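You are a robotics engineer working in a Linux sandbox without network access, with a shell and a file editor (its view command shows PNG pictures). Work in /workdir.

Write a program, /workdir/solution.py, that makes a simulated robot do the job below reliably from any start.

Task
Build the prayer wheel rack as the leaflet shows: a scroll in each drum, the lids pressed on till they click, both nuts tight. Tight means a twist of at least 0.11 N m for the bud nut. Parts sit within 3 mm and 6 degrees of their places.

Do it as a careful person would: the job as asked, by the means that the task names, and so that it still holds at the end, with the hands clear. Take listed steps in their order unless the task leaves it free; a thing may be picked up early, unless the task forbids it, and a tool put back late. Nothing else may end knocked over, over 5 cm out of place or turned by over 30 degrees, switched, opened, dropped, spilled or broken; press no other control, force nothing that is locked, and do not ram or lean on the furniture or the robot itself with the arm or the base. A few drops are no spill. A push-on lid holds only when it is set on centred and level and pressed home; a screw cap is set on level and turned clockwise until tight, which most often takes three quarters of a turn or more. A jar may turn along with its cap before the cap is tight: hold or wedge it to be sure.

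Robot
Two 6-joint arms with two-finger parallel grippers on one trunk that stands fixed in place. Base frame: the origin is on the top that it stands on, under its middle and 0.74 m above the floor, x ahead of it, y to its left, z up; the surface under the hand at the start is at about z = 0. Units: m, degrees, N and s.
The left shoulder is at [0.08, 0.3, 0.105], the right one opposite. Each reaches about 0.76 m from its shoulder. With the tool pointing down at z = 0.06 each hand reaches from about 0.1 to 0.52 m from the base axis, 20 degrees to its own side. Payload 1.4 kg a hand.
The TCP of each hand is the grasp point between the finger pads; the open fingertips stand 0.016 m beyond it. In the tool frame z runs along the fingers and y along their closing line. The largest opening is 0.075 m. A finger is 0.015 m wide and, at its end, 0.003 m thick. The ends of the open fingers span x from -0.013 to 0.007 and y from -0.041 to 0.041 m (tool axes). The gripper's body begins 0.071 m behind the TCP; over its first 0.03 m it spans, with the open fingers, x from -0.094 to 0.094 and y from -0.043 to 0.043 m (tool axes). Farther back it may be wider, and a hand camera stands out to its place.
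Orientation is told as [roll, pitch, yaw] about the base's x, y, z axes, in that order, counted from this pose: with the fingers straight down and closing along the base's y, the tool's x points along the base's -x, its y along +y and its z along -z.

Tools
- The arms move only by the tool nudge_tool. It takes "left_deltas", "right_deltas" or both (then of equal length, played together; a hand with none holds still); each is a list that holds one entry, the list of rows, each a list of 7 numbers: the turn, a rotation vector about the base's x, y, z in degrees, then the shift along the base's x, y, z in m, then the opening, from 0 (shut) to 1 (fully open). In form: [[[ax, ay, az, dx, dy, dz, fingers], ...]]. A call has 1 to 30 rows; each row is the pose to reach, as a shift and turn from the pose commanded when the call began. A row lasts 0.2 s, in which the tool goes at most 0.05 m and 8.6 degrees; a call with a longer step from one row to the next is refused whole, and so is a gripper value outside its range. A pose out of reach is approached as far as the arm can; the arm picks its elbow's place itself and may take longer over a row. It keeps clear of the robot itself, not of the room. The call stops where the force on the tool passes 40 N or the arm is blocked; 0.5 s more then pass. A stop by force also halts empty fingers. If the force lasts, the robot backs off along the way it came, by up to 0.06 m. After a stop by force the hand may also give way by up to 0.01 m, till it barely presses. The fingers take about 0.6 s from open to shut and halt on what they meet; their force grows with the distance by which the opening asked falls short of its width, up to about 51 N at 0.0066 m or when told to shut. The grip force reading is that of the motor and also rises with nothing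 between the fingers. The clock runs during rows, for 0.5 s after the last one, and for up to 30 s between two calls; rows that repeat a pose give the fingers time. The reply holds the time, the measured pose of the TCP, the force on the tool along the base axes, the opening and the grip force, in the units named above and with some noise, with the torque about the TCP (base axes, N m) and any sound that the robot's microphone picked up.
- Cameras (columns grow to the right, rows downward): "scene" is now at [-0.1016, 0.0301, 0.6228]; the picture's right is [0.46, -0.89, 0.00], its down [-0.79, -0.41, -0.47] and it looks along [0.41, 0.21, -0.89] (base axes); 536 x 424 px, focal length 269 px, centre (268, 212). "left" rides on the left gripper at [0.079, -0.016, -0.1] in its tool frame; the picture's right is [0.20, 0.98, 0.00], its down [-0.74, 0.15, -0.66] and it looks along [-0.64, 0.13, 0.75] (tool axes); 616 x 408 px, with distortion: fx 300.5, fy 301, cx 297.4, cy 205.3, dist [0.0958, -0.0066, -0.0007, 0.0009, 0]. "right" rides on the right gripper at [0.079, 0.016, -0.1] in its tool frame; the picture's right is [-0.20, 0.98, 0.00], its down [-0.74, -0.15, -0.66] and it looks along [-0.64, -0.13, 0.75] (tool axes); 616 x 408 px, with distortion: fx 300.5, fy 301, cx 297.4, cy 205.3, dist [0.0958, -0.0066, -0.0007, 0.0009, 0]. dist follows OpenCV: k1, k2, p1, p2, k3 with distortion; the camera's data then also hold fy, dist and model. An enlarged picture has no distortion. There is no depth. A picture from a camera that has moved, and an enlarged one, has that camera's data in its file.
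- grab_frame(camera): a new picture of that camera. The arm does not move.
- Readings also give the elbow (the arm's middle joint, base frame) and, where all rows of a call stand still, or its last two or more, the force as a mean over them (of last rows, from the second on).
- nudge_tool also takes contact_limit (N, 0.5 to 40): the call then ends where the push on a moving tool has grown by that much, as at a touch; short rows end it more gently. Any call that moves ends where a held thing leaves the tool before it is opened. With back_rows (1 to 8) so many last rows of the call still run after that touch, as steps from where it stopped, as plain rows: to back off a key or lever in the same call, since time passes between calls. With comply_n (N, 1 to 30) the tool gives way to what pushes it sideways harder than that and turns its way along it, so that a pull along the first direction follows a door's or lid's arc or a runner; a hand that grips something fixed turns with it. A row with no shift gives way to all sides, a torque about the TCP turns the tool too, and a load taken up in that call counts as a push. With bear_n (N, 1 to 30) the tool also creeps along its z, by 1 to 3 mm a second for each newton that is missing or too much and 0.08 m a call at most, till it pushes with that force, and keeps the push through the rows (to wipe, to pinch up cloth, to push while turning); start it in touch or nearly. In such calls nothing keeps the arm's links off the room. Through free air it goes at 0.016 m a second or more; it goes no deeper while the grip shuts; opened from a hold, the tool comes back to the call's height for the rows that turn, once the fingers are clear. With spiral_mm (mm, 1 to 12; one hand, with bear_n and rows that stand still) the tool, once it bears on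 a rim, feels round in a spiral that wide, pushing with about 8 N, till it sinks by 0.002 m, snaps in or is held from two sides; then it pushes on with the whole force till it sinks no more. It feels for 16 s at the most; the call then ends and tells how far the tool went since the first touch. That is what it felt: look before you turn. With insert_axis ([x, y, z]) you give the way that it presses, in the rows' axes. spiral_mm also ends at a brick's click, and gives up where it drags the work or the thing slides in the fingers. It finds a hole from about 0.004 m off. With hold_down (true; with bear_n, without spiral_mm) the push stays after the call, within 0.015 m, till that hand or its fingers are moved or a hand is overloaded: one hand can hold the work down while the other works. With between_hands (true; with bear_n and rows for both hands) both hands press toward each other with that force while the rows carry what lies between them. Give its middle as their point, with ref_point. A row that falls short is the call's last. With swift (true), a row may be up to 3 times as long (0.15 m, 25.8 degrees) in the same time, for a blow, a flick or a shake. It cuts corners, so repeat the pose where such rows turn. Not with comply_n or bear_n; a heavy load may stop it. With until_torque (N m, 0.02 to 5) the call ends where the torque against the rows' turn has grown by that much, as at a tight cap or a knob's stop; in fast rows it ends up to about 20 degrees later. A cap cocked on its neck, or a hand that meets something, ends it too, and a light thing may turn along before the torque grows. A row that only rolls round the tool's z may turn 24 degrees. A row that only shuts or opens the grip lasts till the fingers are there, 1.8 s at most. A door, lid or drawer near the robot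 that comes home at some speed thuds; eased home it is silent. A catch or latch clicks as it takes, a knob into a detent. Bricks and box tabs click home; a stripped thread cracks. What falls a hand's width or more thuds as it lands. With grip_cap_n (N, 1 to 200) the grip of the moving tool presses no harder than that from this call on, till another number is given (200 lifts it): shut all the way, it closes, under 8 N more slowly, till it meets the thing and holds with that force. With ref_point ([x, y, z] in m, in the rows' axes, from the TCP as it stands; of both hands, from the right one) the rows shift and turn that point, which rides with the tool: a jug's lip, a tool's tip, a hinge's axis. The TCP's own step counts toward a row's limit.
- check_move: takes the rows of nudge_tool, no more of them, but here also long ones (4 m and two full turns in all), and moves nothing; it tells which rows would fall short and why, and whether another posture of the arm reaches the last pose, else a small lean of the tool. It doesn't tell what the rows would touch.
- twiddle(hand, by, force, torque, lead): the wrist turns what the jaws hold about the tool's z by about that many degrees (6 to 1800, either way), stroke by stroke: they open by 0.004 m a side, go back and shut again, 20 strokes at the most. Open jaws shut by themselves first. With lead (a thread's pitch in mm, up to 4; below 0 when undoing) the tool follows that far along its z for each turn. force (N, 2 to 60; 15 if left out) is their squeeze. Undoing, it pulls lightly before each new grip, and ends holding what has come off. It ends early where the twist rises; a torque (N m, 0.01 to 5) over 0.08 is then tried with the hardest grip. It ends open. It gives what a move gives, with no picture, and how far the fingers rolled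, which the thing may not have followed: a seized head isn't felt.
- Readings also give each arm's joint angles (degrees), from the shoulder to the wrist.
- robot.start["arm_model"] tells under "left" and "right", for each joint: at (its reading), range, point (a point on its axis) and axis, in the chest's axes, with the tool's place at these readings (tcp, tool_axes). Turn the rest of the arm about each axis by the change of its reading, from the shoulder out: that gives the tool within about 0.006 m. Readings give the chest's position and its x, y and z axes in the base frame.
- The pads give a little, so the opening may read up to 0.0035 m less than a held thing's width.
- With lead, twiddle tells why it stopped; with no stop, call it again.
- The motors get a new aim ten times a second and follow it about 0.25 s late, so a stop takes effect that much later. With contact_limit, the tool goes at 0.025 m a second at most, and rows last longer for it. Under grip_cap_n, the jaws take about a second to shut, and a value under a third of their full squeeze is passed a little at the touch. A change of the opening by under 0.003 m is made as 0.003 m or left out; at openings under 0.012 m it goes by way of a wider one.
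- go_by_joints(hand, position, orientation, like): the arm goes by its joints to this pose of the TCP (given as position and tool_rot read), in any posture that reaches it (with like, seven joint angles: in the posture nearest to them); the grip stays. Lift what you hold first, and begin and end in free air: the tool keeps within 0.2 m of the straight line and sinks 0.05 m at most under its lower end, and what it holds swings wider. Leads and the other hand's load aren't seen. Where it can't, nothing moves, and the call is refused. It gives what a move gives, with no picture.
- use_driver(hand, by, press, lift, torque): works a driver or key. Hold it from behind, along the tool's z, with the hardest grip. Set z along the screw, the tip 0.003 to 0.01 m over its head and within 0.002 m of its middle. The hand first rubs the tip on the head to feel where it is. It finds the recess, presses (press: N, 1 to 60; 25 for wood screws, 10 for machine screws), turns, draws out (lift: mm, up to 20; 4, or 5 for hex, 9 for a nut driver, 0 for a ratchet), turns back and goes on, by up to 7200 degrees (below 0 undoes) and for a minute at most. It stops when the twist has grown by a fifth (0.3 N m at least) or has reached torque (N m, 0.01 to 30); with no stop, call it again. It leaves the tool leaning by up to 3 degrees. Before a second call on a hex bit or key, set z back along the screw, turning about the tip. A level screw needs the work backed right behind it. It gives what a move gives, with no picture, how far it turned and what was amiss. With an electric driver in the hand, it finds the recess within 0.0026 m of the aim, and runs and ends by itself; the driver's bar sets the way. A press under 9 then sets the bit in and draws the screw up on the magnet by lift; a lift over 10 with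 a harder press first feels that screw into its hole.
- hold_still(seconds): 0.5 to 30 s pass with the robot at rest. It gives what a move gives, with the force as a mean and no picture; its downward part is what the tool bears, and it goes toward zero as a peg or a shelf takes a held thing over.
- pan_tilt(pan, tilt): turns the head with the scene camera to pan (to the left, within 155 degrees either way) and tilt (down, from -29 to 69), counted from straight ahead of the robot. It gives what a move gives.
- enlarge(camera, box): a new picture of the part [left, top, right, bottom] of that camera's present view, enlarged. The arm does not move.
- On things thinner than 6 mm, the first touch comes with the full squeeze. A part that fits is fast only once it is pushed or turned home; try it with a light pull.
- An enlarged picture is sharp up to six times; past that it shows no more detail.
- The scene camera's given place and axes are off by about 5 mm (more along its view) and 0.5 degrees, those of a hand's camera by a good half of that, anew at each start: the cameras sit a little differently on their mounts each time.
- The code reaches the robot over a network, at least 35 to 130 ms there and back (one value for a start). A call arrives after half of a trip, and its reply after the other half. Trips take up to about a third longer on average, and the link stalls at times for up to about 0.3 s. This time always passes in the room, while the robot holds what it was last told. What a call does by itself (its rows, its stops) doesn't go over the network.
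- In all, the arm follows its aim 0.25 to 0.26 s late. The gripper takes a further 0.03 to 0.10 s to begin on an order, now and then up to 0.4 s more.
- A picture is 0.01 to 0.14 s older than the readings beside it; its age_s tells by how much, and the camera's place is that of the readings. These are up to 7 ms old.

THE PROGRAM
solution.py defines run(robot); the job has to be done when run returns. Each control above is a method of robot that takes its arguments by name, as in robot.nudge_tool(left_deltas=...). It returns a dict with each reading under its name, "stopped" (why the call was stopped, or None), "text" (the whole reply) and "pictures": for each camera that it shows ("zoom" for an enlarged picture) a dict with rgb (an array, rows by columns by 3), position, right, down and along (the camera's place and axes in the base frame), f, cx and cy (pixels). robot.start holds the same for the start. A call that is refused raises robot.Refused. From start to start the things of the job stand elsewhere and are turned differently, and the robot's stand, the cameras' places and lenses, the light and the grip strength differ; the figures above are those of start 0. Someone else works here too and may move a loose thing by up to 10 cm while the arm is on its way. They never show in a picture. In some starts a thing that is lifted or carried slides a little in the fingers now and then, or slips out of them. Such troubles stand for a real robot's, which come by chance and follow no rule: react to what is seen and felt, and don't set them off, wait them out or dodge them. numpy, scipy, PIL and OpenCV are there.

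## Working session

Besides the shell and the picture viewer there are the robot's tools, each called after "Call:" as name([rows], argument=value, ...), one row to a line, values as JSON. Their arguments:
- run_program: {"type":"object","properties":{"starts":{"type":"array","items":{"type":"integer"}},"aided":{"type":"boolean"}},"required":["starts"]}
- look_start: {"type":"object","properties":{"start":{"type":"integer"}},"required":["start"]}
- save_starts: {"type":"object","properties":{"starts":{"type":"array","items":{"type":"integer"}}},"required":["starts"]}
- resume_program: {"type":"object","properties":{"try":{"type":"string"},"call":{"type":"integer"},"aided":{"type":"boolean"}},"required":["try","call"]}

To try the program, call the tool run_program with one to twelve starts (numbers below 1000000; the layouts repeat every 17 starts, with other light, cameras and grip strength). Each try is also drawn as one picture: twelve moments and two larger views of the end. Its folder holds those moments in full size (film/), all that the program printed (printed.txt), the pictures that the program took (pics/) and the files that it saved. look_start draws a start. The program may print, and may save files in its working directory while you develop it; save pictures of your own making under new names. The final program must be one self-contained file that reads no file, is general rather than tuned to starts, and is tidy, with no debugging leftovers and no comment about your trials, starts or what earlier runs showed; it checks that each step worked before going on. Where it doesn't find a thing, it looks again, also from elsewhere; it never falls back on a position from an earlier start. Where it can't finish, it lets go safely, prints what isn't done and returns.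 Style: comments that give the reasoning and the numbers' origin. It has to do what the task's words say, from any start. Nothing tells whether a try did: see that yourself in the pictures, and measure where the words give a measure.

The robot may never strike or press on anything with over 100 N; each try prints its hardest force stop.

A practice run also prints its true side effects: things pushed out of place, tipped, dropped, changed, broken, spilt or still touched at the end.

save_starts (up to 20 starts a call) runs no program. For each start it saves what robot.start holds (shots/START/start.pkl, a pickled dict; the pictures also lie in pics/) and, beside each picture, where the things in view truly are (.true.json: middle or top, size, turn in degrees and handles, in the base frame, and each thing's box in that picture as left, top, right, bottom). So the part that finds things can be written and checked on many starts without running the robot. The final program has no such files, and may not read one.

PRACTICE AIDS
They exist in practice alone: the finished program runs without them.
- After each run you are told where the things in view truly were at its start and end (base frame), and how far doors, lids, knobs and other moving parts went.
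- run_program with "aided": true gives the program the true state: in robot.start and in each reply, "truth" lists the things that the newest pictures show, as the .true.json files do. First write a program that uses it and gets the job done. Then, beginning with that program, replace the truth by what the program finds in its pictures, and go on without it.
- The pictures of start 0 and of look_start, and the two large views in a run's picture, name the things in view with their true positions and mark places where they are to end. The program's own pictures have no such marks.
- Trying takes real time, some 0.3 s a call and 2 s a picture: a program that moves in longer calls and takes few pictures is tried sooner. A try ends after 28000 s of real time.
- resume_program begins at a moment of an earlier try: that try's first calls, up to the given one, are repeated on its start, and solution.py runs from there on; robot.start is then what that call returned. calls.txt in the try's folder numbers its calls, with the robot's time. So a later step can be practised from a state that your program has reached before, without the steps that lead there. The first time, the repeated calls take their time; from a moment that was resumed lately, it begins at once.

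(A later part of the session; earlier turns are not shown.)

```bash
cd /workdir; cat src/g_skills.py
```

```text
# ---------------------------------------------------------------------------------------------
# Handling. Every move near a part ends with a picture and is corrected from it.
# ---------------------------------------------------------------------------------------------

def examine(rig, view, thing, *doubts):
    """Find a thing in a view. A small part's distance shows only in its size, so it is enlarged."""
    if not rig.observe(view, thing, *doubts):
        return False
    if thing.name in ROUND:
        rig.observe(rig.closer(view, thing.middle(), 0.042 if thing.name == "drum" else 0.03), thing)
    return True


def look(rig, arm, thing=None):
    """Find the arm's load, and a thing on the table, in one picture of the hand's camera."""
    view = rig.picture(arm)
    if arm.load and not examine(rig, view, arm.load, *IN_HAND):
        raise Setback(f"the {arm.load.name} isn't seen in the fingers")
    if thing:
        planned = thing.pose()
        # The rail leaves so little to be seen of the stand under it that a wide search would go
        # astray. What sits on the stand can't have gone far by itself.
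        covered = arm.load and arm.load.name == "rail" and rig.from_stand(arm.load.middle()) < 0
        if not examine(rig, view, thing, *ON_TABLE[:2 if covered or thing.carrier else 3]):
            if thing in rig.loose():
                rig.lose(thing)
            raise Setback(f"the {thing.name} isn't seen where it was")
        if norm((thing.pose() - planned)[:3, 3]) > 0.015:  # more than the plan's margins allow for
            raise Setback(f"the {thing.name} isn't where the move was planned")
    return view


def inspect(rig, part):
    """See from three sides which way up a part is, for from one side several rests can look alike."""
    def novelty(cameras):  # best from other sides than before, and from about half way up
        rays = unit(cameras[:, :3, 3] - part.middle())
        return -np.max([rays @ ray for ray in sights] + [0.5 * np.abs(rays[:, 2] - 0.7)], 0)

    def support(match):
        def alike(spot, tilt):
            cosine = spot[:3, 0] @ match[2][:3, 0] if tilt % 180 else 1
            return tilt == match[3] and (abs(cosine) if part.name in EITHER_WAY_UP else cosine) > 0.85

        return sum(max([0] + [m[0] - 1 for m in ballot if alike(*m[2:])]) for ballot in ballots) + 0.05 * (not match[3])

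    sights, ballots = [], []
    for _ in range(3):
        arm, posture = vantage(rig, part.middle(), (0.17, 0.22, 0.3), novelty)
        travel(rig, arm, posture)
        view = rig.picture(arm)
        rig.observe_landmarks(view)
        view = rig.closer(view, part.middle(), 0.06)
        sights.append(unit(view.camera()[:3, 3] - part.middle()))
        ballots.append(rig.rests_seen(view, part))
    best = max(itertools.chain(*ballots), key=lambda match: support(match) + 0.01 * match[0], default=None)
    log("INSPECT", part.name, part.middle(), "was", part.tilt, np.array(sights), sorted({(round(float(support(m)), 2), m[3], int(round(heading(m[2][:3, 0]), -1))) for m in itertools.chain(*ballots)}, reverse=True)[:7])  #DEV
    if not best or support(best) < 0.25:
        rig.lose(part)
        rig.scan(rig.picture(arm))  # it may be a part of another kind
        raise Setback(f"the {part.name} isn't made out from close by")
    part.put(None, settled(best[2]), on_table(6, 8 if best[3] % 180 else 0.1), best[3])
    part.doubtful = False
    rig.observe(view, part)
    # What stopped a rolling part, and is wider than a jar, is the leaflet's front.
    if rig.clutter[norm(GRID - part.middle(), axis=-1) < 0.14].min() < -0.075:
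        rig.fronts.append(part.middle())


def align(rig, arm, thing, goal, point, degrees, mm, slack=0.2):
    """Look and correct till the tool is at goal() within these limits, judged at one of its points.
    With each try the limits grow by the share slack, for a stretched arm can't be set so finely."""
    for attempt in range(6):
        look(rig, arm, thing)
        off = norm(miss(arm.pose(), goal(), point) / np.sqrt(np.diag(spread(degrees, mm))))
        log("align", thing.name, attempt, "off %.2f" % off, miss(arm.pose(), goal(), point) * np.r_[[57.3] * 3, [1000] * 3])  #DEV
        if off < 1 + slack * attempt:
            return
        arm.settle(goal())
    raise Setback(f"the {arm.hand} hand doesn't come to rest at the {thing.name}")


def rise(arm, height):
    """Lift the hand straight up; it leans only from where the wrist can't go on without."""
    arm.follow(arm.posture(lifted(arm, arm.pose(), np.linspace(0, height, int(height / 0.015) + 2)[1:])), learn=0)


def check_grip(arm, kind):
    """The pads give by up to 3.5 mm; outside of that the fingers hold something else, or nothing."""
    if not -4.5 * MM < arm.width - kind.width < 2 * MM:
        raise Setback(f"the fingers read {arm.width / MM:.1f} mm on a {kind.name}")


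def reach_for(rig, arm, part, goal):
    """Bring the open fingers round a part; goal(height) is the tool's pose that far above the hold."""
    kind, arm.aim = part.kind, goal()
    arm.opening = open_width(kind) / OPEN
    travel(rig, arm, arm.posture(lifted(arm, goal(), 0.06)))
    look(rig, arm, part)
    top = carried(part.pose(), part_balls(part.name))[:, 2:].sum(1).max()
    above = top + 0.007 - tip_height(goal())  # the fingertips just clear the part
    lean = inv(goal(above)) @ lifted(arm, goal(), above)
    arm.line(goal(above) @ lean)
    align(rig, arm, part, lambda: goal(above) @ lean, kind.pad, 3, (4, 4, 5))
    arm.line(goal(), 0.008)
    align(rig, arm, part, goal, kind.pad, 2, (2.2, 2.2, 2))


def grip(rig, arm, part, hold, facing):
    kind = part.kind
    reach_for(rig, arm, part, lambda height=0.0: shift(z=height) @ part.pose() @ facing @ hold)
    # The pads centre the part and square it to themselves; its other offsets stay as they were.
    line = np.abs(hold[:3, 1])
    offset = gap(inv(hold), inv(arm.pose()) @ part.pose() @ facing) * np.r_[line, 1 - line]
    arm.set_fingers(0, kind.grip)
    log("grip", kind.name, arm.width)  #DEV
    check_grip(arm, kind)
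    part.put(arm, inv(hold) @ step(offset), spread((0.7, 1.2, 0.5), (1.2, 0.5, 1.2)), part.tilt)
    arm.load, part.kind = part, kind


def take(rig, arm, part, hold, facing):
    grip(rig, arm, part, hold, facing)
    rise(arm, 0.06)
    check_grip(arm, part.kind)
    look(rig, arm)
    log("held", part.name, gap(inv(hold), part.local()) * np.r_[[57.3] * 3, [1000] * 3])  #DEV


def let_go(arm, *where):
    """Open a little and note where the load now is, as for Thing.put."""
    part, width, arm.load = arm.load, arm.load.kind.width, None
    part.put(*where)
    arm.set_fingers(width + 0.007)


def set_down(rig, arm, spots):
    """Put the load on the handiest of these free spots. One that had fallen over is turned as far
    toward upright as the hand can go, or else laid so that it suits the next swing best."""
    part, grasped = arm.load, inv(arm.load.local())
    across, along = (turn(1, SLANTS) @ grasped)[:, 2, 1:3].T  # how the closing line and the fingers rise
    downward = (along < -0.45) & (np.abs(across) < np.abs(across).min() + 0.15)
    tilts = SLANTS[downward] if part.tilt else [0]
    flats = np.reshape([spot @ headings(part.kind) for spot in spots], (-1, 1, 4, 4))
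    poses = flats @ np.array([lying(part.name, tilt) for tilt in tilts])
    if part.tilt:
        rests, (drops, costs) = outcome(part.kind, tilts)[0], landings(rig, arm, part, poses @ grasped)
        costs += prospects(rig, part, spots)[0][downward].reshape(len(tilts), -1).T
        poses[..., 2, 3] += drops
    else:
        rests, costs = tilts, table_costs(rig, arm, part.kind, shift(z=2 * MM) @ poses @ grasped)
    if not np.isfinite(costs).any():
        raise Setback(f"the {part.name} can't be set down as it is held")
    i, j = np.unravel_index(costs.argmin(), costs.shape)

    def goal(height):
        return shift(z=height) @ poses[i, j] @ inv(part.local())

    arm.aim = goal(0)
    travel(rig, arm, arm.posture(lifted(arm, goal(0), 0.06)))
    check_grip(arm, part.kind)
    view = rig.picture(arm)
    examine(rig, view, part, *IN_HAND)  # if it isn't made out, the table will show where it is
    rig.observe_landmarks(view)
    arm.line(goal(0.012))
    arm.line(goal(-3 * MM), 0.005, learn=0)
    off = (part.pose() - poses[i, j])[:3, 3]
    log("set down", part.name, part.middle(), "off", off / MM, "tilt", tilts[j], "rest", rests[j], "cost %.2f" % costs[i, j])  #DEV
    if off[2] > 8 * MM:
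        raise Setback(f"the {part.name} doesn't get down to the table")
    spot = shift(*off[:2]) @ flats[i, 0] @ turn(2, 180 * (tilts[j] < 0))
    part.doubtful = bool(part.tilt)
    let_go(arm, None, spot, on_table(8, 5) if part.tilt else on_table(2, 1), rests[j])
    rise(arm, 0.06)
    if not part.doubtful:
        look(rig, arm, part)


def rake(rig, part):
    """Draw a part that is out of reach nearer with the loose rail, and lay the rail back."""
    rail = rig.loose("rail")[0]
    give = np.array([[raking(rig, arm, part, hold)[0] for hold in grasps(rail.kind)[0]] for arm in rig.arms])
    _, arm, moved, *how, spot = choose(rig, [rail], [give])
    home = moved.pose()
    take(rig, arm, moved, *how)
    if spot is not None:
        return set_down(rig, arm, [spot])
    hold = inv(rail.local())
    cost, poses = raking(rig, arm, part, hold)
    log("RAKE", part.name, part.middle(), arm.hand, "cost %.2f" % cost); checkpoint(rig, "rake")  #DEV
    if not np.isfinite(cost):
        raise Setback(f"the {part.name} can't be raked in with the rail as it is held")
    above, behind, end = poses @ hold
    stroke = (end - behind)[:3, 3]
    arm.aim, pull = behind, shift(*stroke - 0.04 * unit(stroke))  # the first 4 cm only take up gap and give
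    travel(rig, arm, arm.posture(above))
    check_grip(arm, rail.kind)
    # The camera can't see the rail's lower end. The stretched arm is soft, at under 0.1 N a mm, so
    # aiming 5 mm into the table only makes sure that the end brushes it.
    arm.line(shift(z=-5 * MM) @ behind, 0.008, learn=0)
    arm.line(shift(z=-5 * MM) @ end, 0.006, learn=0)
    part.put(None, pull @ settled(part.anchor), on_table(10), part.tilt)
    part.doubtful = True
    arm.line(pull @ above, learn=0)
    set_down(rig, arm, [home] + free_spots(rig, rail))
    inspect(rig, part)


def gauge(rig, arm, place, facing):
    """Stand the held nut on the rail for a moment. That tells its distance from the camera, which
    pictures alone give only to some 3 mm: too little to tell the stud's top from its thread."""
    nut = arm.load

    def spot():  # midway between the stud and the next hole
        return seat_of(rig, nut.kind, 0.8 * place) @ facing

    arm.line(shift(z=0.008) @ spot() @ inv(nut.local()))
    look(rig, arm, rig.stand)
    arm.line(shift(z=-0.005) @ spot() @ inv(nut.local()), 0.004, learn=0)
    look(rig, arm, rig.stand)
    log("gauge", gap(spot(), nut.pose()) * np.r_[[57.3] * 3, [1000] * 3]); truth_error(rig, arm, nut)  #DEV
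    if abs(gap(spot(), nut.pose())[5]) > 4.5 * MM:
        raise Setback("the nut didn't come to stand on the rail")
    rig.belief.impose(lambda: inv(spot()) @ nut.pose(), np.r_[rig.stand.slots(), nut.slots()], np.eye(4),
                      spread((1, 1, 90), (100, 100, 0.2)))
    log("gauged", gap(spot(), nut.pose()) * np.r_[[57.3] * 3, [1000] * 3], rig.belief.x[nut.bias]); truth_error(rig, arm, nut)  #DEV
    rise(arm, 0.018)


def peek(rig, arm, over):
    """Look at the stand from beside this pose, in which the rail would hide it. From 6 cm off, on
    the side on which the camera sits, the whole width of its base shows."""
    Q = arm.posture(lifted(arm, np.array([over @ shift(y=y * SIDE[arm.hand]) for y in (0.06, -0.06)]), 0.016))
    Q = Q[room_in_joints(Q) > 2]
    for posture in Q[room(rig, arm, Q, arm.width, burden(arm)) > 0.01][:1]:
        travel(rig, arm, posture)
        check_grip(arm, arm.load.kind)
        look(rig, arm, rig.stand)


def leaning(part):
    """The turn by which the rail leans sideways; the round parts are always held level."""
    return turn(0, np.degrees(part.pose()[2, 1]) * (part.name == "rail"))


def over_studs(rig, rail):
    """How far the rail's underside is above the studs' tops, at each of its two outer holes."""
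    return np.array([(rail.pose() @ shift(x * MM) - rig.stand.pose())[2, 3] for x in STUDS]) - STUD_TOP * MM


def grope(rig, arm):
    """Feel for the studs with the rail bearing lightly on them; tells if both holes have caught.
    The holes have only 1 mm of play, so the rail circles till one end drops, and then swings about
    that end. Friction takes up about half of each move, and a fast one would skip over the holes."""
    rail, t = arm.load, np.linspace(0, 1, 29)[1:]
    level = (shift(*rail.pose()[:2, 3], rig.stand.pose()[2, 3] + (STUD_TOP - 8) * MM)
             @ turn(2, heading(rail.pose()[:3, 0])) @ leaning(rail))
    for tries_left in range(3, -1, -1):
        check_grip(arm, rail.kind)
        rig.belief.loosen(rail.slot, spread((0.3, 3, 0.1), (1, 0.1, 1)))  # it pivots in the pads when one end bears
        look(rig, arm)
        ends = over_studs(rig, rail)
        log("grope", ends / MM)  #DEV
        if ends.max() < -3.5 * MM or not tries_left:
            return ends.max() < -3.5 * MM
        if np.ptp(ends) > 4 * MM:
            hole = shift(STUDS[ends.argmin()] * MM)
            swings = turn(2, np.interp(t, (0, 0.25, 0.75, 1), (0, 2.3, -2.3, 0)))
            poses = shift(*((rail.pose() - level) @ hole)[:2, 3]) @ level @ hole @ swings @ inv(hole)
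        else:
            spiral = np.interp(t, (0, 0.1, 0.9, 1), (0, 2.5, 5.5, 0)) * MM * np.exp(4j * np.pi * t)
            poses = np.array([shift(point.real, point.imag) @ level for point in spiral])
        arm.follow(arm.posture(poses @ inv(rail.local())), learn=0)


def thread(rig, arm, place, facing):
    """Bring the load's hole over the tip of its spindle or stud, and a little way down on it."""
    part, kind = arm.load, arm.load.kind
    tip = kind.tip - kind.seat

    def goal(height, offset=np.eye(4)):
        return shift(z=height) @ seat_of(rig, kind, place) @ facing @ offset @ inv(part.local())

    arm.aim = goal(0)
    if kind.name == "rail":
        peek(rig, arm, goal(tip + 0.008))
    travel(rig, arm, arm.posture(lifted(arm, goal(tip + 0.008), 0.016)))
    check_grip(arm, kind)
    look(rig, arm, rig.stand)
    if kind.name == "nut":
        gauge(rig, arm, place, facing)
    push, enough = (6 * MM, NUT_ENTERS / 2 * MM) if kind.name == "nut" else (9 * MM, 3.5 * MM)
    # A hole catches a spindle's point within some 2 mm; the studs are blunter, and the rail gropes farther.
    # The camera looks along the part's x and is least sure of it, so a miss is first corrected that way.
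    catch = {"rail": 2.5, "nut": 1.5}.get(kind.name, 2) * MM
    for x, y in ((0, 0), (1, 0), (-1, 0), (0, 1), (0, -1), (2, 0), (-2, 0)):
        offset = shift(x * catch, y * catch)
        arm.settle(goal(tip + 0.005, offset))
        align(rig, arm, rig.stand, lambda: goal(tip + 0.005, offset), part.local()[:3, 3],
              (1.5, 1.5, 0.4) if kind.name == "rail" else (1.5, 1.5, 10), (0.9, 0.9, 3), slack=0.4)
        truth_error(rig, arm, part); checkpoint(rig, "hover " + kind.name)  #DEV
        arm.line(goal(tip - push, offset), 0.004, learn=0)
        check_grip(arm, kind)
        level = kind.name != "rail" or grope(rig, arm)
        rig.belief.loosen(rig.stand.slot, on_table(0.5, 0.2))
        look(rig, arm, rig.stand)
        error = gap(seat_of(rig, kind, place) @ shift(z=tip) @ facing, part.pose())
        log("threaded", kind.name, x, y, error * np.r_[[57.3] * 3, [1000] * 3]); truth_error(rig, arm, part)  #DEV
        if level and norm(error[3:5]) < 6 * MM and error[5] < -enough:  # too near to have gone down beside the tip
            part.place = place
            return
        arm.line(goal(tip + 0.008, offset), learn=0)
        look(rig, arm, rig.stand)
    raise Setback(f"the {kind.name} didn't go onto the tip")


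def press_home(rig, arm):
    """Press the lid down, harder and harder, till it clicks."""
    rest, knob = arm.command, apply(arm.load.local(), 0.02 * UP)
    for force in PRESSES:
        if not rig.clicked:
            arm.send([rest + arm.bearing(arm.q, knob, force)] * 3)
            log("press", force, arm.force, rig.clicked)  #DEV
    arm.send([rest] * 2)


def leave(rig, arm):
    """Let go of a part on its spindle or stud, and see that it lies where it should."""
    part, kind = arm.load, arm.load.kind
    facing = turn(2, heading((inv(rig.stand.pose()) @ part.pose())[:3, 0]))
    let_go(arm, rig.stand, shift(part.place * MM, 0, kind.rest) @ facing, spread((0.5, 0.5, 0.1), (0.4, 0.4, 1)))
    rig.belief.loosen(rig.stand.slot, on_table(0.7, 0.3))
    view = rig.picture(arm)
    rig.observe(view, rig.stand)
    seen = examine(rig, view, part, 0.0, spread((2, 2, 0.1), (1, 1, 10)))
    log("SEATED", kind.name, part.place, seen, part.local()[:3, 3] / MM); truth_error(rig, arm, part)  #DEV
    if kind.name == "rail" and not seen:  # one hole may have been taken for another
        rig.lose(part)
        raise Setback("the rail isn't seen on its seat")
    # The drum's rim, 8 mm above the scroll's top, can pass for it.
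    if part.local()[2, 3] - kind.rest > (12 if kind.name == "scroll" else 3) * MM:
        raise Setback(f"the {kind.name} sticks above its seat")
    if kind.name == "lid" and not rig.clicked:
        raise Setback("the lid didn't click")
    if kind.name != "nut":
        rig.finish(part)


def seat(rig, arm, drop=0.0):
    """Lower a threaded part to that far above its seat, and leave it. The spindle guides it now,
    and knows better than the camera where it belongs, so the hand just goes straight down."""
    part, kind = arm.load, arm.load.kind
    upright = part.pose() @ inv(leaning(part)) @ inv(part.local())
    arm.line(shift(z=drop + kind.rest - kind.seat - height_left(rig, part)) @ upright, 0.01, learn=0)
    checkpoint(rig, "lowered " + kind.name)  #DEV
    if kind.name == "lid":
        press_home(rig, arm)
    leave(rig, arm)
    rise(arm, max(kind.tip - kind.seat - drop, kind.height) - kind.low + 0.025)


def put_on(rig, arm, places):
    """Put the load on the handiest of these places of the stand."""
    part, kind = arm.load, arm.load.kind
    poses = np.array([seat_of(rig, kind, place) @ seatings(kind) for place in places]) @ inv(part.local())
    costs, drops = seat_costs(rig, arm, kind, poses)
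    if not np.isfinite(costs.min()):
        raise Setback(f"the {kind.name} can't be put on as it is held")
    i, j = np.unravel_index(costs.argmin(), costs.shape)
    log("put_on", kind.name, places[i], "facing", j, "drop", drops[i, j], "cost %.2f" % costs.min())  #DEV
    thread(rig, arm, places[i], seatings(kind)[j])
    seat(rig, arm, drops[i, j])


def reseat(rig, part):
    """Take a part anew where it was left on its spindle, and push it the rest of the way."""
    arm, hold, facing = choose_hold(rig, part)
    if part.name == "rail":  # with an end on a stud's top it rocks
        rig.belief.loosen(part.slot, PERCHED)
    grip(rig, arm, part, hold, facing)
    if part.name == "rail" and not grope(rig, arm):
        part.place = None
        raise Setback("the rail has to be lifted off and put on anew")
    seat(rig, arm)


def tighten(rig, nut):
    """Screw a nut down stroke by stroke, turning the tilted hand about the stud, till it is tight."""
    arm, hold, arc = choose_stroke(rig, nut)
    kind = nut.kind

    def goal(height=0.0, yaw=arc[0]):
        return shift(z=height) @ nut.pose() @ turn(2, yaw) @ hold

    def twist(yaws, height=-2 * MM, **options):
        """Turn through these facings, pressing down lightly, and read the torque about the stud."""
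        arm.follow(arm.posture(goal(height, np.array(yaws))), learn=0, **options)
        value = (arm.torque + np.cross((arm.pose() - nut.pose())[:3, 3], arm.force))[2]
        log("twist", "%.0f %.3f" % (arc[0] - yaws[-1], value), "width %.1f" % (arm.width / MM))  #DEV
        return value

    def turn_back(yaws):
        """The open fingers go back higher up, where their tips can't catch the sides of the rail."""
        heights = np.minimum(np.arange(len(yaws)) / 2, 1) * HOP
        arm.follow(arm.posture(np.array([goal(*row) for row in zip(heights, yaws)][::-1])), learn=0)

    reach_for(rig, arm, nut, goal)
    free = [twist([yaw], HOP) for yaw in arc[1:5]][1:]  # what the joints' friction alone reads
    turn_back(arc[:5])
    for _ in range(int(TURNS * 360 / (arc[0] - arc[-1]))):
        checkpoint(rig, "stroke")  #DEV
        align(rig, arm, rig.stand, goal, kind.pad, 3, (2.2, 2.2, 2.5))
        examine(rig, rig.picture(arm), nut, spread(0.1, (0.05, 0.05, 0.5)))
        log("stroke", "height %.1f" % (height_left(rig, nut) / MM), "idle %.3f" % np.median(free)); truth_error(rig, arm, nut, True)  #DEV
        # Each stroke begins as a short trial with a firm grip, under which the fingers slip only
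        # at 0.3 N m or more. If the nut is free, the rest is turned with a grip that slips at a
        # quarter of that, so that the loose stand isn't dragged round when the nut meets the rail.
        arm.set_fingers(0, 35)
        check_grip(arm, kind)
        idle, yaw = np.median(free), arc[2]
        extra = [twist(arc[1:3]) - idle]
        due = nut.turns > 6.5  # then it goes on even if nothing is felt yet, for a stretched arm winds up a long way
        while (due or extra[-1] > TIGHT / 2.5) and sorted([0] + extra)[-2] < TIGHT and len(extra) < 7:
            yaw -= 3
            extra.append(twist([yaw]) - idle)
        tight = sorted([0] + extra)[-2] >= TIGHT  # twice, for one reading may be a stray one
        if not tight:
            free += [idle + extra[-1]] * bool(extra[-1] < TIGHT / 2.5)
            twist(np.r_[yaw, arc[arc < yaw]], grip_cap_n=8)
            nut.turns += (arc[0] - arc[-1]) / 360
        arm.set_fingers(kind.width + 0.012)
        if tight:
            break
        turn_back(arc)
    else:
        raise Setback("the nut doesn't get tight")
    look(rig, arm, rig.stand)
    log("TIGHT", np.array(extra), "height %.1f" % (height_left(rig, nut) / MM)); truth_error(rig, arm, nut, True)  #DEV
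    # It began 6 mm, or six turns, above the rail. Its height is seen only to some 3 mm, so either counts.
    if height_left(rig, nut) > 3.5 * MM and nut.turns < 5:
        raise Setback("the nut sticks above the rail")
    rig.finish(nut)
    rise(arm, 0.05)
```

```bash
cd /workdir; cat src/e_world.py
```

```text
# ---------------------------------------------------------------------------------------------
# Looking: finding the things, keeping track of them, and mapping what else stands on the table
# ---------------------------------------------------------------------------------------------

CELL = 0.01
GRID = np.stack([*np.meshgrid(np.arange(-0.35, 0.95, CELL), np.arange(-1.1, 1.1, CELL), indexing="ij"),
                 np.zeros((130, 220))], -1)
ROUND = ("bush", "nut", "scroll", "lid", "drum")
EITHER_WAY_UP = ("bush", "scroll")
FOUND = 0.42  # the share of its outline by which a thing counts as seen; 0.6 to 0.9 is usual
# How far a thing may have moved since it was last seen; the smaller doubts are tried first.
ON_TABLE = (on_table(0.3), on_table(4, 1.5), on_table(40, 10))
PERCHED = spread((2, 2, 0.5), (1, 1, 6))
IN_HAND = (spread((0.15, 0.3, 0.1), 0.15), spread((1.5, 6, 1), (4, 1, 4)), spread((3, 20, 2), (10, 1.5, 10)))


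def from_bases(P):
    """Distance on the table to the nearer arm's base."""
    return np.hypot(P[..., 0] - 0.06, np.abs(P[..., 1]) - 0.3)


def settled(T):
    """A pose made level, and set on the table or on the stand's base, whichever is nearer."""
    return shift(*T[:2, 3], BASE_TOP * MM * (T[2, 3] > BASE_TOP / 2 * MM)) @ turn(2, heading(T[:3, 0]))


def disc(radius):
    return cv2.getStructuringElement(cv2.MORPH_ELLIPSE, (2 * int(radius) + 1,) * 2)


def silhouette(view, shapes, T):
    mask = np.zeros(view.size[::-1], np.uint8)
    for shape in shapes:
        points = apply(T, shape.outline(inv(T)[:3, 3])[0])
        points = points[points[:, 2] > 0.02]
        if len(points) > 2:
            uv = np.clip(view.project(points), -3000, 3000)
            cv2.fillConvexPoly(mask, cv2.convexHull(np.round(uv).astype(np.int32)), 1)
    return mask


def colour_cast(picture):
    """By how much a camera shows the table, just in front of the robot, off its average colour."""
    view = View(picture)
    points = apply(inv(view.told), GRID[norm(GRID - (0.3, 0, 0), axis=-1) < 0.35])
    uv = view.project(points)
    uv = uv[view.shows(uv, points[:, 2]) & (sample(view.maps["wood"], uv) > 0.9)]
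    return np.median(sample(view.hue, uv), 0) - WOOD if len(uv) > 30 else np.zeros(2)


def plain(view):
    """In warm light a wall comes close to the table's colour, but there is still a step between the
    two. This marks the regions, bounded by such steps, of which next to nothing is as warm as wood."""
    warmth = cv2.GaussianBlur(view.warmth, (0, 0), 1)
    even = cv2.morphologyEx(warmth, cv2.MORPH_GRADIENT, disc(3)) < 0.15  # the step is 0.3 to 0.4
    labels = cv2.connectedComponents(even.astype(np.uint8))[1]
    surplus = np.bincount(labels.ravel(), (warmth.ravel() > WOOD.sum() - 0.1) - 0.1)
    return (even & (surplus[labels] < 0)).astype(np.float32)


class Rig:
    """The robot with what is known about it and about the table."""

    def __init__(self, robot):
        self.robot, self.belief = robot, Belief()
        self.arms = [Arm(self, hand) for hand in SIDE]
        self.head_mount = self.belief.add(spread(0.5, (5, 5, 8)))
        self.pan, self.clicked, self.chance = None, False, np.random.default_rng(0)
        self.stand, self.things, self.done = None, [], []
        self.fronts = []  # places where the clutter is known to be the leaflet's front
        self.lost = {}  # by name, where a part was last known to be before it fell or went missing
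        self.casts = {name: colour_cast(robot.start["pictures"][name]) for name in ("scene", *SIDE)}
        self.bare, self.covered, self.searched, self.pale, self.printed = np.zeros((5,) + GRID.shape[:2], bool)
        self.map_clutter()

    def call(self, name, **arguments):
        try:
            reply = getattr(self.robot, name)(**arguments)
        except self.robot.Refused as refusal:
            raise Setback(f"{name} was refused: {refusal}") from refusal
        count_call(name, reply)  #DEV
        self.clicked |= bool(re.search("snap|click", str(reply.get("heard"))))
        for arm in self.arms if "left_position" in reply else ():
            arm.take(reply)
        return reply

    def other(self, arm):
        return self.arms[arm is self.arms[0]]

    def loose(self, name=None):
        return [t for t in self.things if t.kind and not t.carrier and name in (None, t.name)]

    def seated(self, name):
        return [t for t in self.things if t.name == name and t.carrier is self.stand]

    def missing(self, name):
        return len(self.open_places(name)) > sum(t.name == name for t in self.things)

    def open_places(self, name):
        return [place for place in KINDS[name].places if (name, place) not in self.done]

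    def lose(self, part, fell=False):
        """Strike a part off the list. If it fell, it may also have knocked a neighbour over."""
        log("lost", part.name, part.middle())  #DEV
        self.things.remove(part)
        self.lost[part.name] = part.middle()
        for other in self.loose():
            other.doubtful |= other.name in ROUND and fell and norm((other.middle() - part.middle())[:2]) < 0.08

    def finish(self, part):
        """From now on a part counts as a piece of the stand."""
        self.things.remove(part)
        self.done.append((part.name, part.place))
        self.stand.shapes, self.clicked = assembly(self.done), False
        for arm in self.arms:
            arm.aim, arm.shunned = None, []

    def picture(self, arm=None, box=None):
        """A view from that arm's camera (or the scene camera). It holds until the robot moves."""
        name = arm.hand if arm else "scene"
        picture = (self.call("enlarge", camera=name, box=box)["pictures"]["zoom"] if box else
                   self.call("grab_frame", camera=name)["pictures"][name])
        if not self.casts[name].any():  # it hasn't had the table in view so far
            self.casts[name] = colour_cast(picture)
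        view = View(picture, self.casts[name])
        view.arm, x = arm, lambda: self.belief.x
        if arm:
            view.slots = np.r_[arm.slots(), arm.mount]
            view.camera = lambda: arm.pose() @ arm.lens @ step(x()[arm.mount])
        else:
            view.slots, view.camera = self.head_mount, lambda: view.told @ step(x()[self.head_mount])
        balls = [FIXED_BALLS] + [a.balls() if a is not arm else link_balls(a.hand, a.true(a.q))[:6] for a in self.arms]
        balls = carried(inv(view.camera()), np.vstack(balls))
        balls = balls[np.argsort(-balls[:, 2])]
        for (u, v), (_, _, depth, radius) in zip(view.project(balls[:, :3]), balls):
            if depth > 1.5 * radius and abs(u) + abs(v) < 5000:  # the links' corners stand out a little
                cv2.circle(view.robot, (int(u), int(v)), int(1.15 * view.f[0] * radius / depth), depth, -1)
        return view

    def closer(self, view, point, size):
        """The view enlarged to that far round a point, or the view itself where that gains little."""
        p = apply(inv(view.camera()), point)
        half = np.maximum(view.f[1] * size * norm(p) / p[2] ** 2 / view.size[1], 1 / 12) * view.size
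        if p[2] < 0.05 or half[0] > 0.3 * view.size[0]:
            return view
        middle = np.clip(view.project(p), half + 1, view.size - half - 1)
        return self.picture(view.arm, [int(v) for v in np.r_[middle - half, middle + half]])

    def screens(self, view, T, size, but=None):
        """What may hide something of that size at T before the camera."""
        to_camera, found = inv(view.camera()), []
        for thing in self.things:
            pose = to_camera @ thing.pose()
            apart = norm(unit(pose[:3, 3]) - unit(T[:3, 3]))
            if thing is not but and apart < 1.2 * (size / norm(T[:3, 3]) + thing.size / norm(pose[:3, 3])):
                found.append((pose, thing.shapes))
        if view.arm:
            found.append((to_camera @ view.arm.pose(), finger_shapes(view.arm.width)))
        return found

    def measure(self, view, shapes, pose, slots, others):
        """Fit shapes to a view near where they are expected. Returns the share of their outline
        that was found (0 for a fit that can't be right), and what there is to learn from it."""
        prior, J, cov = self.belief.predict(pose, slots)

        def merit(found):
            d = gap(prior, found[0])
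            return found[2] * min(found[3] / 40, 1) - 0.002 * d @ inv(cov) @ d

        best = fit(view, shapes, prior, prior, cov, others)
        blur = np.sqrt(np.trace(cov[3:, 3:])) * view.f[0] / norm(prior[:3, 3])  # in pixels
        for seed in range(int(np.clip(blur / 2.5, best[2] < 0.7, 4))):  # one search alone can go astray
            start = search(view, shapes, prior, 2 * cov, others, seed)
            best = max(best, fit(view, shapes, start, prior, cov, others), key=merit)
        T, after, share, count = best
        d = gap(prior, T)
        share *= min(count / 22, 1) * (d @ inv(cov) @ d < 36) * (norm(d[3:]) < 0.125)  # things are moved by 0.1 at most
        show_fit(view, shapes, prior, T, others, cov, after, share, count, share > FOUND)  #DEV
        return share, (pose, J, cov, T, after)

    def seek(self, view, thing):
        """Measure a thing of the job."""
        def pose():
            return thing.seen(view.camera())

        return self.measure(view, thing.shapes, pose, np.r_[view.slots, thing.slots(), thing.bias],
                            self.screens(view, pose(), thing.size, thing))

    def observe(self, view, thing, *doubts):
        """Find a thing in a view, allowing in turn for its having shifted by each of the doubts.
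        A wider search finds false matches more easily, so it has to do clearly better."""
        known = self.belief.P
        best = FOUND, known, None
        for level, doubt in enumerate(doubts or (0.0,)):
            if best[0] < 0.62:
                self.belief.P = known.copy()
                self.belief.loosen(thing.slot, doubt)
                share, lesson = self.seek(view, thing)
                if share > best[0] + (0.2 if best[2] else 0.12 * bool(level)):
                    best = share, self.belief.P, lesson
        self.belief.P = best[1]
        if best[2]:
            self.belief.learn(*best[2])
        return bool(best[2])

    def in_sight(self, view, thing):
        """Whether most of a thing's outline should show in a view."""
        T = inv(view.camera()) @ thing.pose()
        P, N, _ = outline(thing.shapes, T, self.screens(view, T, thing.size, thing))
        return T[2, 3] > 0.05 and in_pixels(view, T, P, N)[3].sum() > 0.6 * len(outline(thing.shapes, T)[0])

    def observe_landmarks(self, view):
        """Things whose places are known tell where a hand's camera truly is."""
        for thing in [self.stand] + self.loose():
            if not thing.doubtful and self.in_sight(view, thing) and norm((thing.pose() - view.camera())[:3, 3]) < 0.6:
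                self.observe(view, thing)

    def observe_fingers(self, view):
        """The fingers in their own camera's picture tell how the camera sits on the hand."""
        arm = view.arm
        share, lesson = self.measure(view, finger_shapes(arm.width), lambda: inv(view.camera()) @ arm.pose(), arm.mount, ())
        if share > 0.6:
            self.belief.learn(*lesson)

    def from_stand(self, point):
        """How far from the stand's base a point is, seen from above; below 0 over it."""
        return SHAPES["stand"][0].distance(apply(inv(self.stand.pose()), np.r_[point[:2], BASE_TOP / 2 * MM]))

    def explained(self, view, margin=3 * MM, but_base=False):
        """The pixels taken up by the robot and by the things already known, with a margin."""
        to_camera, mask = inv(view.camera()), view.robot < FAR
        for thing in self.things + [view.arm] * bool(view.arm):
            T = to_camera @ thing.pose()
            if T[2, 3] > 0.03:
                shapes = finger_shapes(thing.width) if thing is view.arm else thing.shapes[but_base and thing is self.stand:]
                mask |= cv2.dilate(silhouette(view, shapes, T), disc(1.5 + view.f[0] * margin / T[2, 3])) > 0
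        return mask

    def likeness(self, view, shapes, pose, cov, ground=("wood",)):
        """How well a model, searched for near a pose, matches: its score (0 if it doesn't) and pose."""
        camera = view.camera()
        prior, _, unsure = self.belief.predict(lambda: inv(view.camera()) @ pose, view.slots)
        cov, others = cov + unsure * bool(view.arm), self.screens(view, prior, 0.16 if shapes[0].colour == "red" else 0.06)
        T, share, count = prior, 0, 0
        for seed in range(3 if view.arm else 1):  # from close by, half an outline can hold a search fast
            if not seed or 0.3 < share < 0.65:
                found = fit(view, shapes, search(view, shapes, T, cov, others, seed, count=240), prior, cov, others)
                T, _, share, count = max(found, (T, None, share, count), key=lambda entry: entry[2])
        body = silhouette(view, [s for s in shapes if s.colour != "steel"], T)
        rim = cv2.dilate(body, disc(2 + view.f[0] * 4 * MM / T[2, 3])) > cv2.dilate(body, disc(1))
        body, rim = (body > 0) & view.fresh, rim & view.fresh
        if share < 0.45 or count < 0.55 * len(outline(shapes, T)[0]) or not body.any() or not rim.any():
            return 0, None
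        material = view.maps[shapes[0].colour]
        fill, spill, wood = material[body].mean(), material[rim].mean(), sum(view.maps[k][rim].mean() for k in ground)
        log("  like", [k for k in SHAPES if SHAPES[k] is shapes], (camera @ T)[:3, 3], "share %.2f fill %.2f spill %.2f wood %.2f" % (share, fill, spill, wood))  #DEV
        # A part is filled with its material and has table round it; the leaflet's drawings have paper.
        return (share + fill - 2 * spill if fill > 0.55 and spill < 0.35 and wood > 0.3 else 0), camera @ T

    def adopt(self, view, name, spot, tilt=0):
        """Add a thing to the list that stands on the table or on the stand's base, if it is seen there."""
        cov, seen = on_table(15, 10 if tilt % 180 else 0.1 if name in ROUND else 3), inv(view.camera()) @ spot
        for twin in self.loose():  # from afar, a part can have seemed to be some 2 cm off, or of another kind
            if norm((twin.pose() - spot)[:2, 3]) < (0.03 if twin.name == name else 0.012):
                if not self.observe(view, twin, 0.0, cov):
                    self.things.remove(twin)
                elif twin.name == name and norm((twin.pose() - view.camera() @ seen)[:2, 3]) < 0.8 * twin.kind.width:
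                    return False
        thing = Thing(self.belief, name, settled(view.camera() @ seen), cov, tilt)
        if self.observe(view, thing):
            self.things.append(thing)
            self.stand, thing.doubtful = thing if name == "stand" else self.stand, name in self.lost and name in ROUND
            if name not in self.lost:  # it may have passed for clutter, with the table that it hides
                self.covered &= thing.distance(GRID) > 0.07
            log("found", name, thing.middle(), "tilt", tilt, "heading %.0f" % heading(spot[:3, 0]))  #DEV
            return True
        return False

    def find_lacquered(self, view, name):
        """Look for the stand or the rail: the red as seen from above is matched with a rectangle."""
        base = SHAPES[name][0]
        uv = view.project(apply(inv(view.camera()), GRID.reshape(-1, 3) + 1.5 * base.half[2] * UP))
        shown = view.inside(uv) & (sample((~self.explained(view)).astype(np.float32), uv) > 0.5)
        red = ((2 * sample(view.maps["red"], uv) - 1) * shown).reshape(GRID.shape[:2]).astype(np.float32)
        offsets, yaws, scores = np.mgrid[-20:21, -20:21].transpose(1, 2, 0) * CELL, np.arange(0, 180, 4), []
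        for yaw in yaws:
            beyond = (np.abs(offsets @ turn(2, yaw)[:2, :2]) - base.half[:2]).max(-1)
            inner, band = ramp(beyond, CELL / 2, -CELL / 2), (beyond > CELL) & (beyond < 3 * CELL)
            scores.append(cv2.filter2D(red, -1, inner / inner.sum() - 0.5 * band / band.sum()))
        scores = np.array(scores) * (from_bases(GRID) < 0.8)
        for _ in range(3):
            k, i, j = np.unravel_index(scores.argmax(), scores.shape)
            if scores[k, i, j] < 0.4:
                break
            close = self.closer(view, GRID[i, j] + 0.03 * UP, 0.2)
            close.fresh = ~self.explained(close)
            score, pose = self.likeness(close, SHAPES[name], shift(*GRID[i, j]) @ turn(2, yaws[k]),
                                        spread((0.7, 0.7, 4), (25, 15, 6)))
            if score and self.adopt(close, name, pose):
                return
            scores[:, norm(GRID - GRID[i, j], axis=-1) < 0.06] = 0

    def scan(self, view):
        """Bring the list of things in line with a view: drop what has gone, add what is new."""
        to_camera = inv(view.camera())
        for part in self.loose():
            T = to_camera @ part.pose()
            P = outline(part.shapes, T, self.screens(view, T, part.size, part))[0]
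            points = apply(T, 0.6 * P + 0.2 * part.kind.height * UP)
            uv = view.project(points)
            uv = uv[view.shows(uv, points[:, 2])]
            if len(uv) > 0.7 * len(outline(part.shapes, T)[0]):
                own = cv2.dilate(view.maps[part.shapes[0].colour], disc(view.f[0] * 6 * MM / T[2, 3]))
                if sample(own, uv).mean() < 0.25 and sample(view.maps["wood"] + view.maps["red"], uv).mean() > 0.7:
                    self.lose(part)
        for name in ("stand", "rail"):
            if not any(t.name == name for t in self.things) and (self.stand or name == "stand"):
                self.find_lacquered(view, name)
        tried = []
        while True:
            brass = (view.maps["metal"] > 0.3) & ~self.explained(view)
            if any(self.missing(name) and self.from_stand(point) < 0.05 for name, point in self.lost.items()):
                brass |= (view.maps["gold"] > view.maps["red"] + 0.3) & ~self.explained(view, but_base=True)
            _, _, stats, middles = cv2.connectedComponentsWithStats(brass.astype(np.uint8))
            for area, middle in sorted(zip(stats[1:, 4], map(tuple, middles[1:])), reverse=True):
                point = view.on_level(view.camera(), np.array(middle), 0.012)
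                if point is None or from_bases(point) > 0.85 or any(norm(point - p) < 0.012 for p in tried):
                    continue
                # A bush, the smallest part, shows some 300 square mm; the largest about ten times that.
                if 80 < area * (apply(to_camera, point)[2] / view.f[0] / MM) ** 2 < 12000 and area >= 3:
                    tried.append(point)
                    if self.identify(self.closer(view, point, 0.06), point):
                        break
            else:
                return

    def matches(self, view, name, point, fallen):
        """How well a kind of round part matches on the ray to a point: upright on the table or, if it
        may have fallen, at any of its rests and on the stand's base too. Gives (score, name, spot, tilt)."""
        eye, found = view.camera()[:3, 3], []
        for tilt, level in itertools.product((0,) + TIPPED[name].rests * fallen, (0, BASE_TOP * MM)[:1 + fallen]):
            rest, turned = lying(name, tilt), bool(tilt % 180)
            height = level + apply(rest, KINDS[name].height / 2 * UP)[2]
            centre = eye + (point - eye) * (eye[2] - height) / (eye[2] - point[2])
            if fallen and (self.from_stand(centre) > 0.01 if level else self.from_stand(centre) < 0):
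                continue
            cov = moved_on(spread((0.7, 0.7, 18 if turned else 0.1), (10, 10, 2)), rest)
            for yaw in range(0, 180 if name in EITHER_WAY_UP else 360, 45) if turned else (0,):
                score, pose = self.likeness(view, SHAPES[name], shift(*centre[:2], level) @ turn(2, yaw) @ rest, cov,
                                            ("wood", "red")[:1 + fallen])
                found += [(score, name, pose @ inv(rest), tilt)] if score else []
        return found

    def identify(self, view, point):
        """Try each kind of round part at a spot of brass colour, and adopt the best that matches."""
        view.fresh, matches = ~self.explained(view, MM, bool(self.lost)), []
        for name in ROUND:
            fallen = name in self.lost and self.missing(name) and self.from_clutter(point * [1, 1, 0]) > -0.02
            matches += self.matches(view, name, point, bool(fallen))
        score, *match = max(matches, key=lambda match: match[0], default=(0,))
        return score > 1.0 and self.adopt(view, *match)

    def rests_seen(self, view, part):
        """The matches, at all of its rests, for a part that is already on the list."""
        self.things.remove(part)
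        view.fresh = ~self.explained(view, MM, True)
        keep_view(self, view, part)  #DEV
        matches = self.matches(view, part.name, part.middle(), True)
        self.things.append(part)
        return matches

    def note_table(self, view):
        """Note where a view shows bare table, and where something that isn't of the job covers it."""
        points = apply(inv(view.camera()), GRID)
        uv = view.project(points)
        near = cv2.dilate(self.explained(view, 8 * MM).astype(np.uint8), disc(0.03 * view.f[0]))
        shown = view.inside(uv) & (points[..., 2] > 0.05)
        tinted = view.maps["wood"] * plain(view)
        wood = sample(view.maps["wood"] - tinted, uv) > 0.5
        self.bare |= shown & wood & ((self.walls > 0) | (not view.arm))  # the scene camera knows walls best
        self.searched |= shown & wood
        other = shown & ~wood & (sample(near, uv) == 0)
        self.covered |= other & bool(self.stand)  # until it is found, the stand would pass for clutter
        self.pale |= other & (sample(view.maps["wall"] + tinted, uv) > 0.5)
        self.printed |= other & (sample(view.maps["red"], uv) > 0.9)
        self.map_clutter()

    def map_clutter(self):
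        """Signed distances to the patches that were never seen bare (jars, leaflet), and to the walls.
        A wall is wide and pale, reaches to the map's border, has none of the leaflet's red drawings,
        and goes on where an arm hides it."""
        def shaped(mask, *steps):
            for operation, cells in steps:
                mask = cv2.morphologyEx(mask.astype(np.uint8), operation, disc(cells)) > 0
            return mask

        def distances(mask):
            outside, inside = (cv2.distanceTransform(m.astype(np.uint8), cv2.DIST_L2, 5) for m in (~mask, mask))
            return (np.minimum(outside, 50) - np.minimum(inside, 50) - 1) * CELL

        self.clutter = distances(shaped(self.covered & ~self.bare, (cv2.MORPH_OPEN, 1), (cv2.MORPH_CLOSE, 2)))
        free = shaped(self.bare, (cv2.MORPH_OPEN, 2)) | (from_bases(GRID) < 0.13)
        free |= shaped(self.printed & ~self.bare, (cv2.MORPH_OPEN, 1), (cv2.MORPH_DILATE, 10))
        wide = shaped(self.pale & ~free, (cv2.MORPH_OPEN, 5))
        labels = cv2.connectedComponents(np.pad(wide, 3, constant_values=True).astype(np.uint8))[1]
        self.walls = distances(shaped(labels[3:-3, 3:-3] == labels[0, 0], (cv2.MORPH_CLOSE, 15)) & ~free)

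    def from_clutter(self, P):
        """Clearance of points from the clutter. Its height isn't seen: it is taken to be a jar's at
        the edge, and to rise steeply behind that. The leaflet's front slopes up from the table at 58 degrees."""
        d, walls = (sample(image, (P[..., 1::-1] - GRID[0, 0, 1::-1]) / CELL) for image in (self.clutter, self.walls))
        clear = np.maximum(d, P[..., 2] - np.clip(0.115 - 3 * (d + 0.03), 0.115, 0.3))
        for point in self.fronts:
            sloping = np.maximum(clear, 0.87 * (d + CELL) + 0.5 * P[..., 2])
            clear = np.where(norm((P - point)[..., :2], axis=-1) < 0.2, sloping, clear)
        return np.minimum(clear, walls)

    def overview(self, pan):
        """The scene camera's view at that pan, tilted so as to take in 0.1 to 1 m from the post."""
        if pan != self.pan:
            self.call("pan_tilt", pan=pan, tilt=58)
            self.pan = pan
        return self.picture()

    def survey(self):
        for pan in (60, 0, -60)[::1 if self.pan == 60 else -1]:
            view = self.overview(pan)
            if self.stand and self.in_sight(view, self.stand):
                # Seen from several pans, the stand also shows how the camera sits on the head.
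                self.observe(self.closer(view, self.stand.middle(), 0.2), self.stand, *ON_TABLE)
            self.scan(view)
            self.note_table(view)
```

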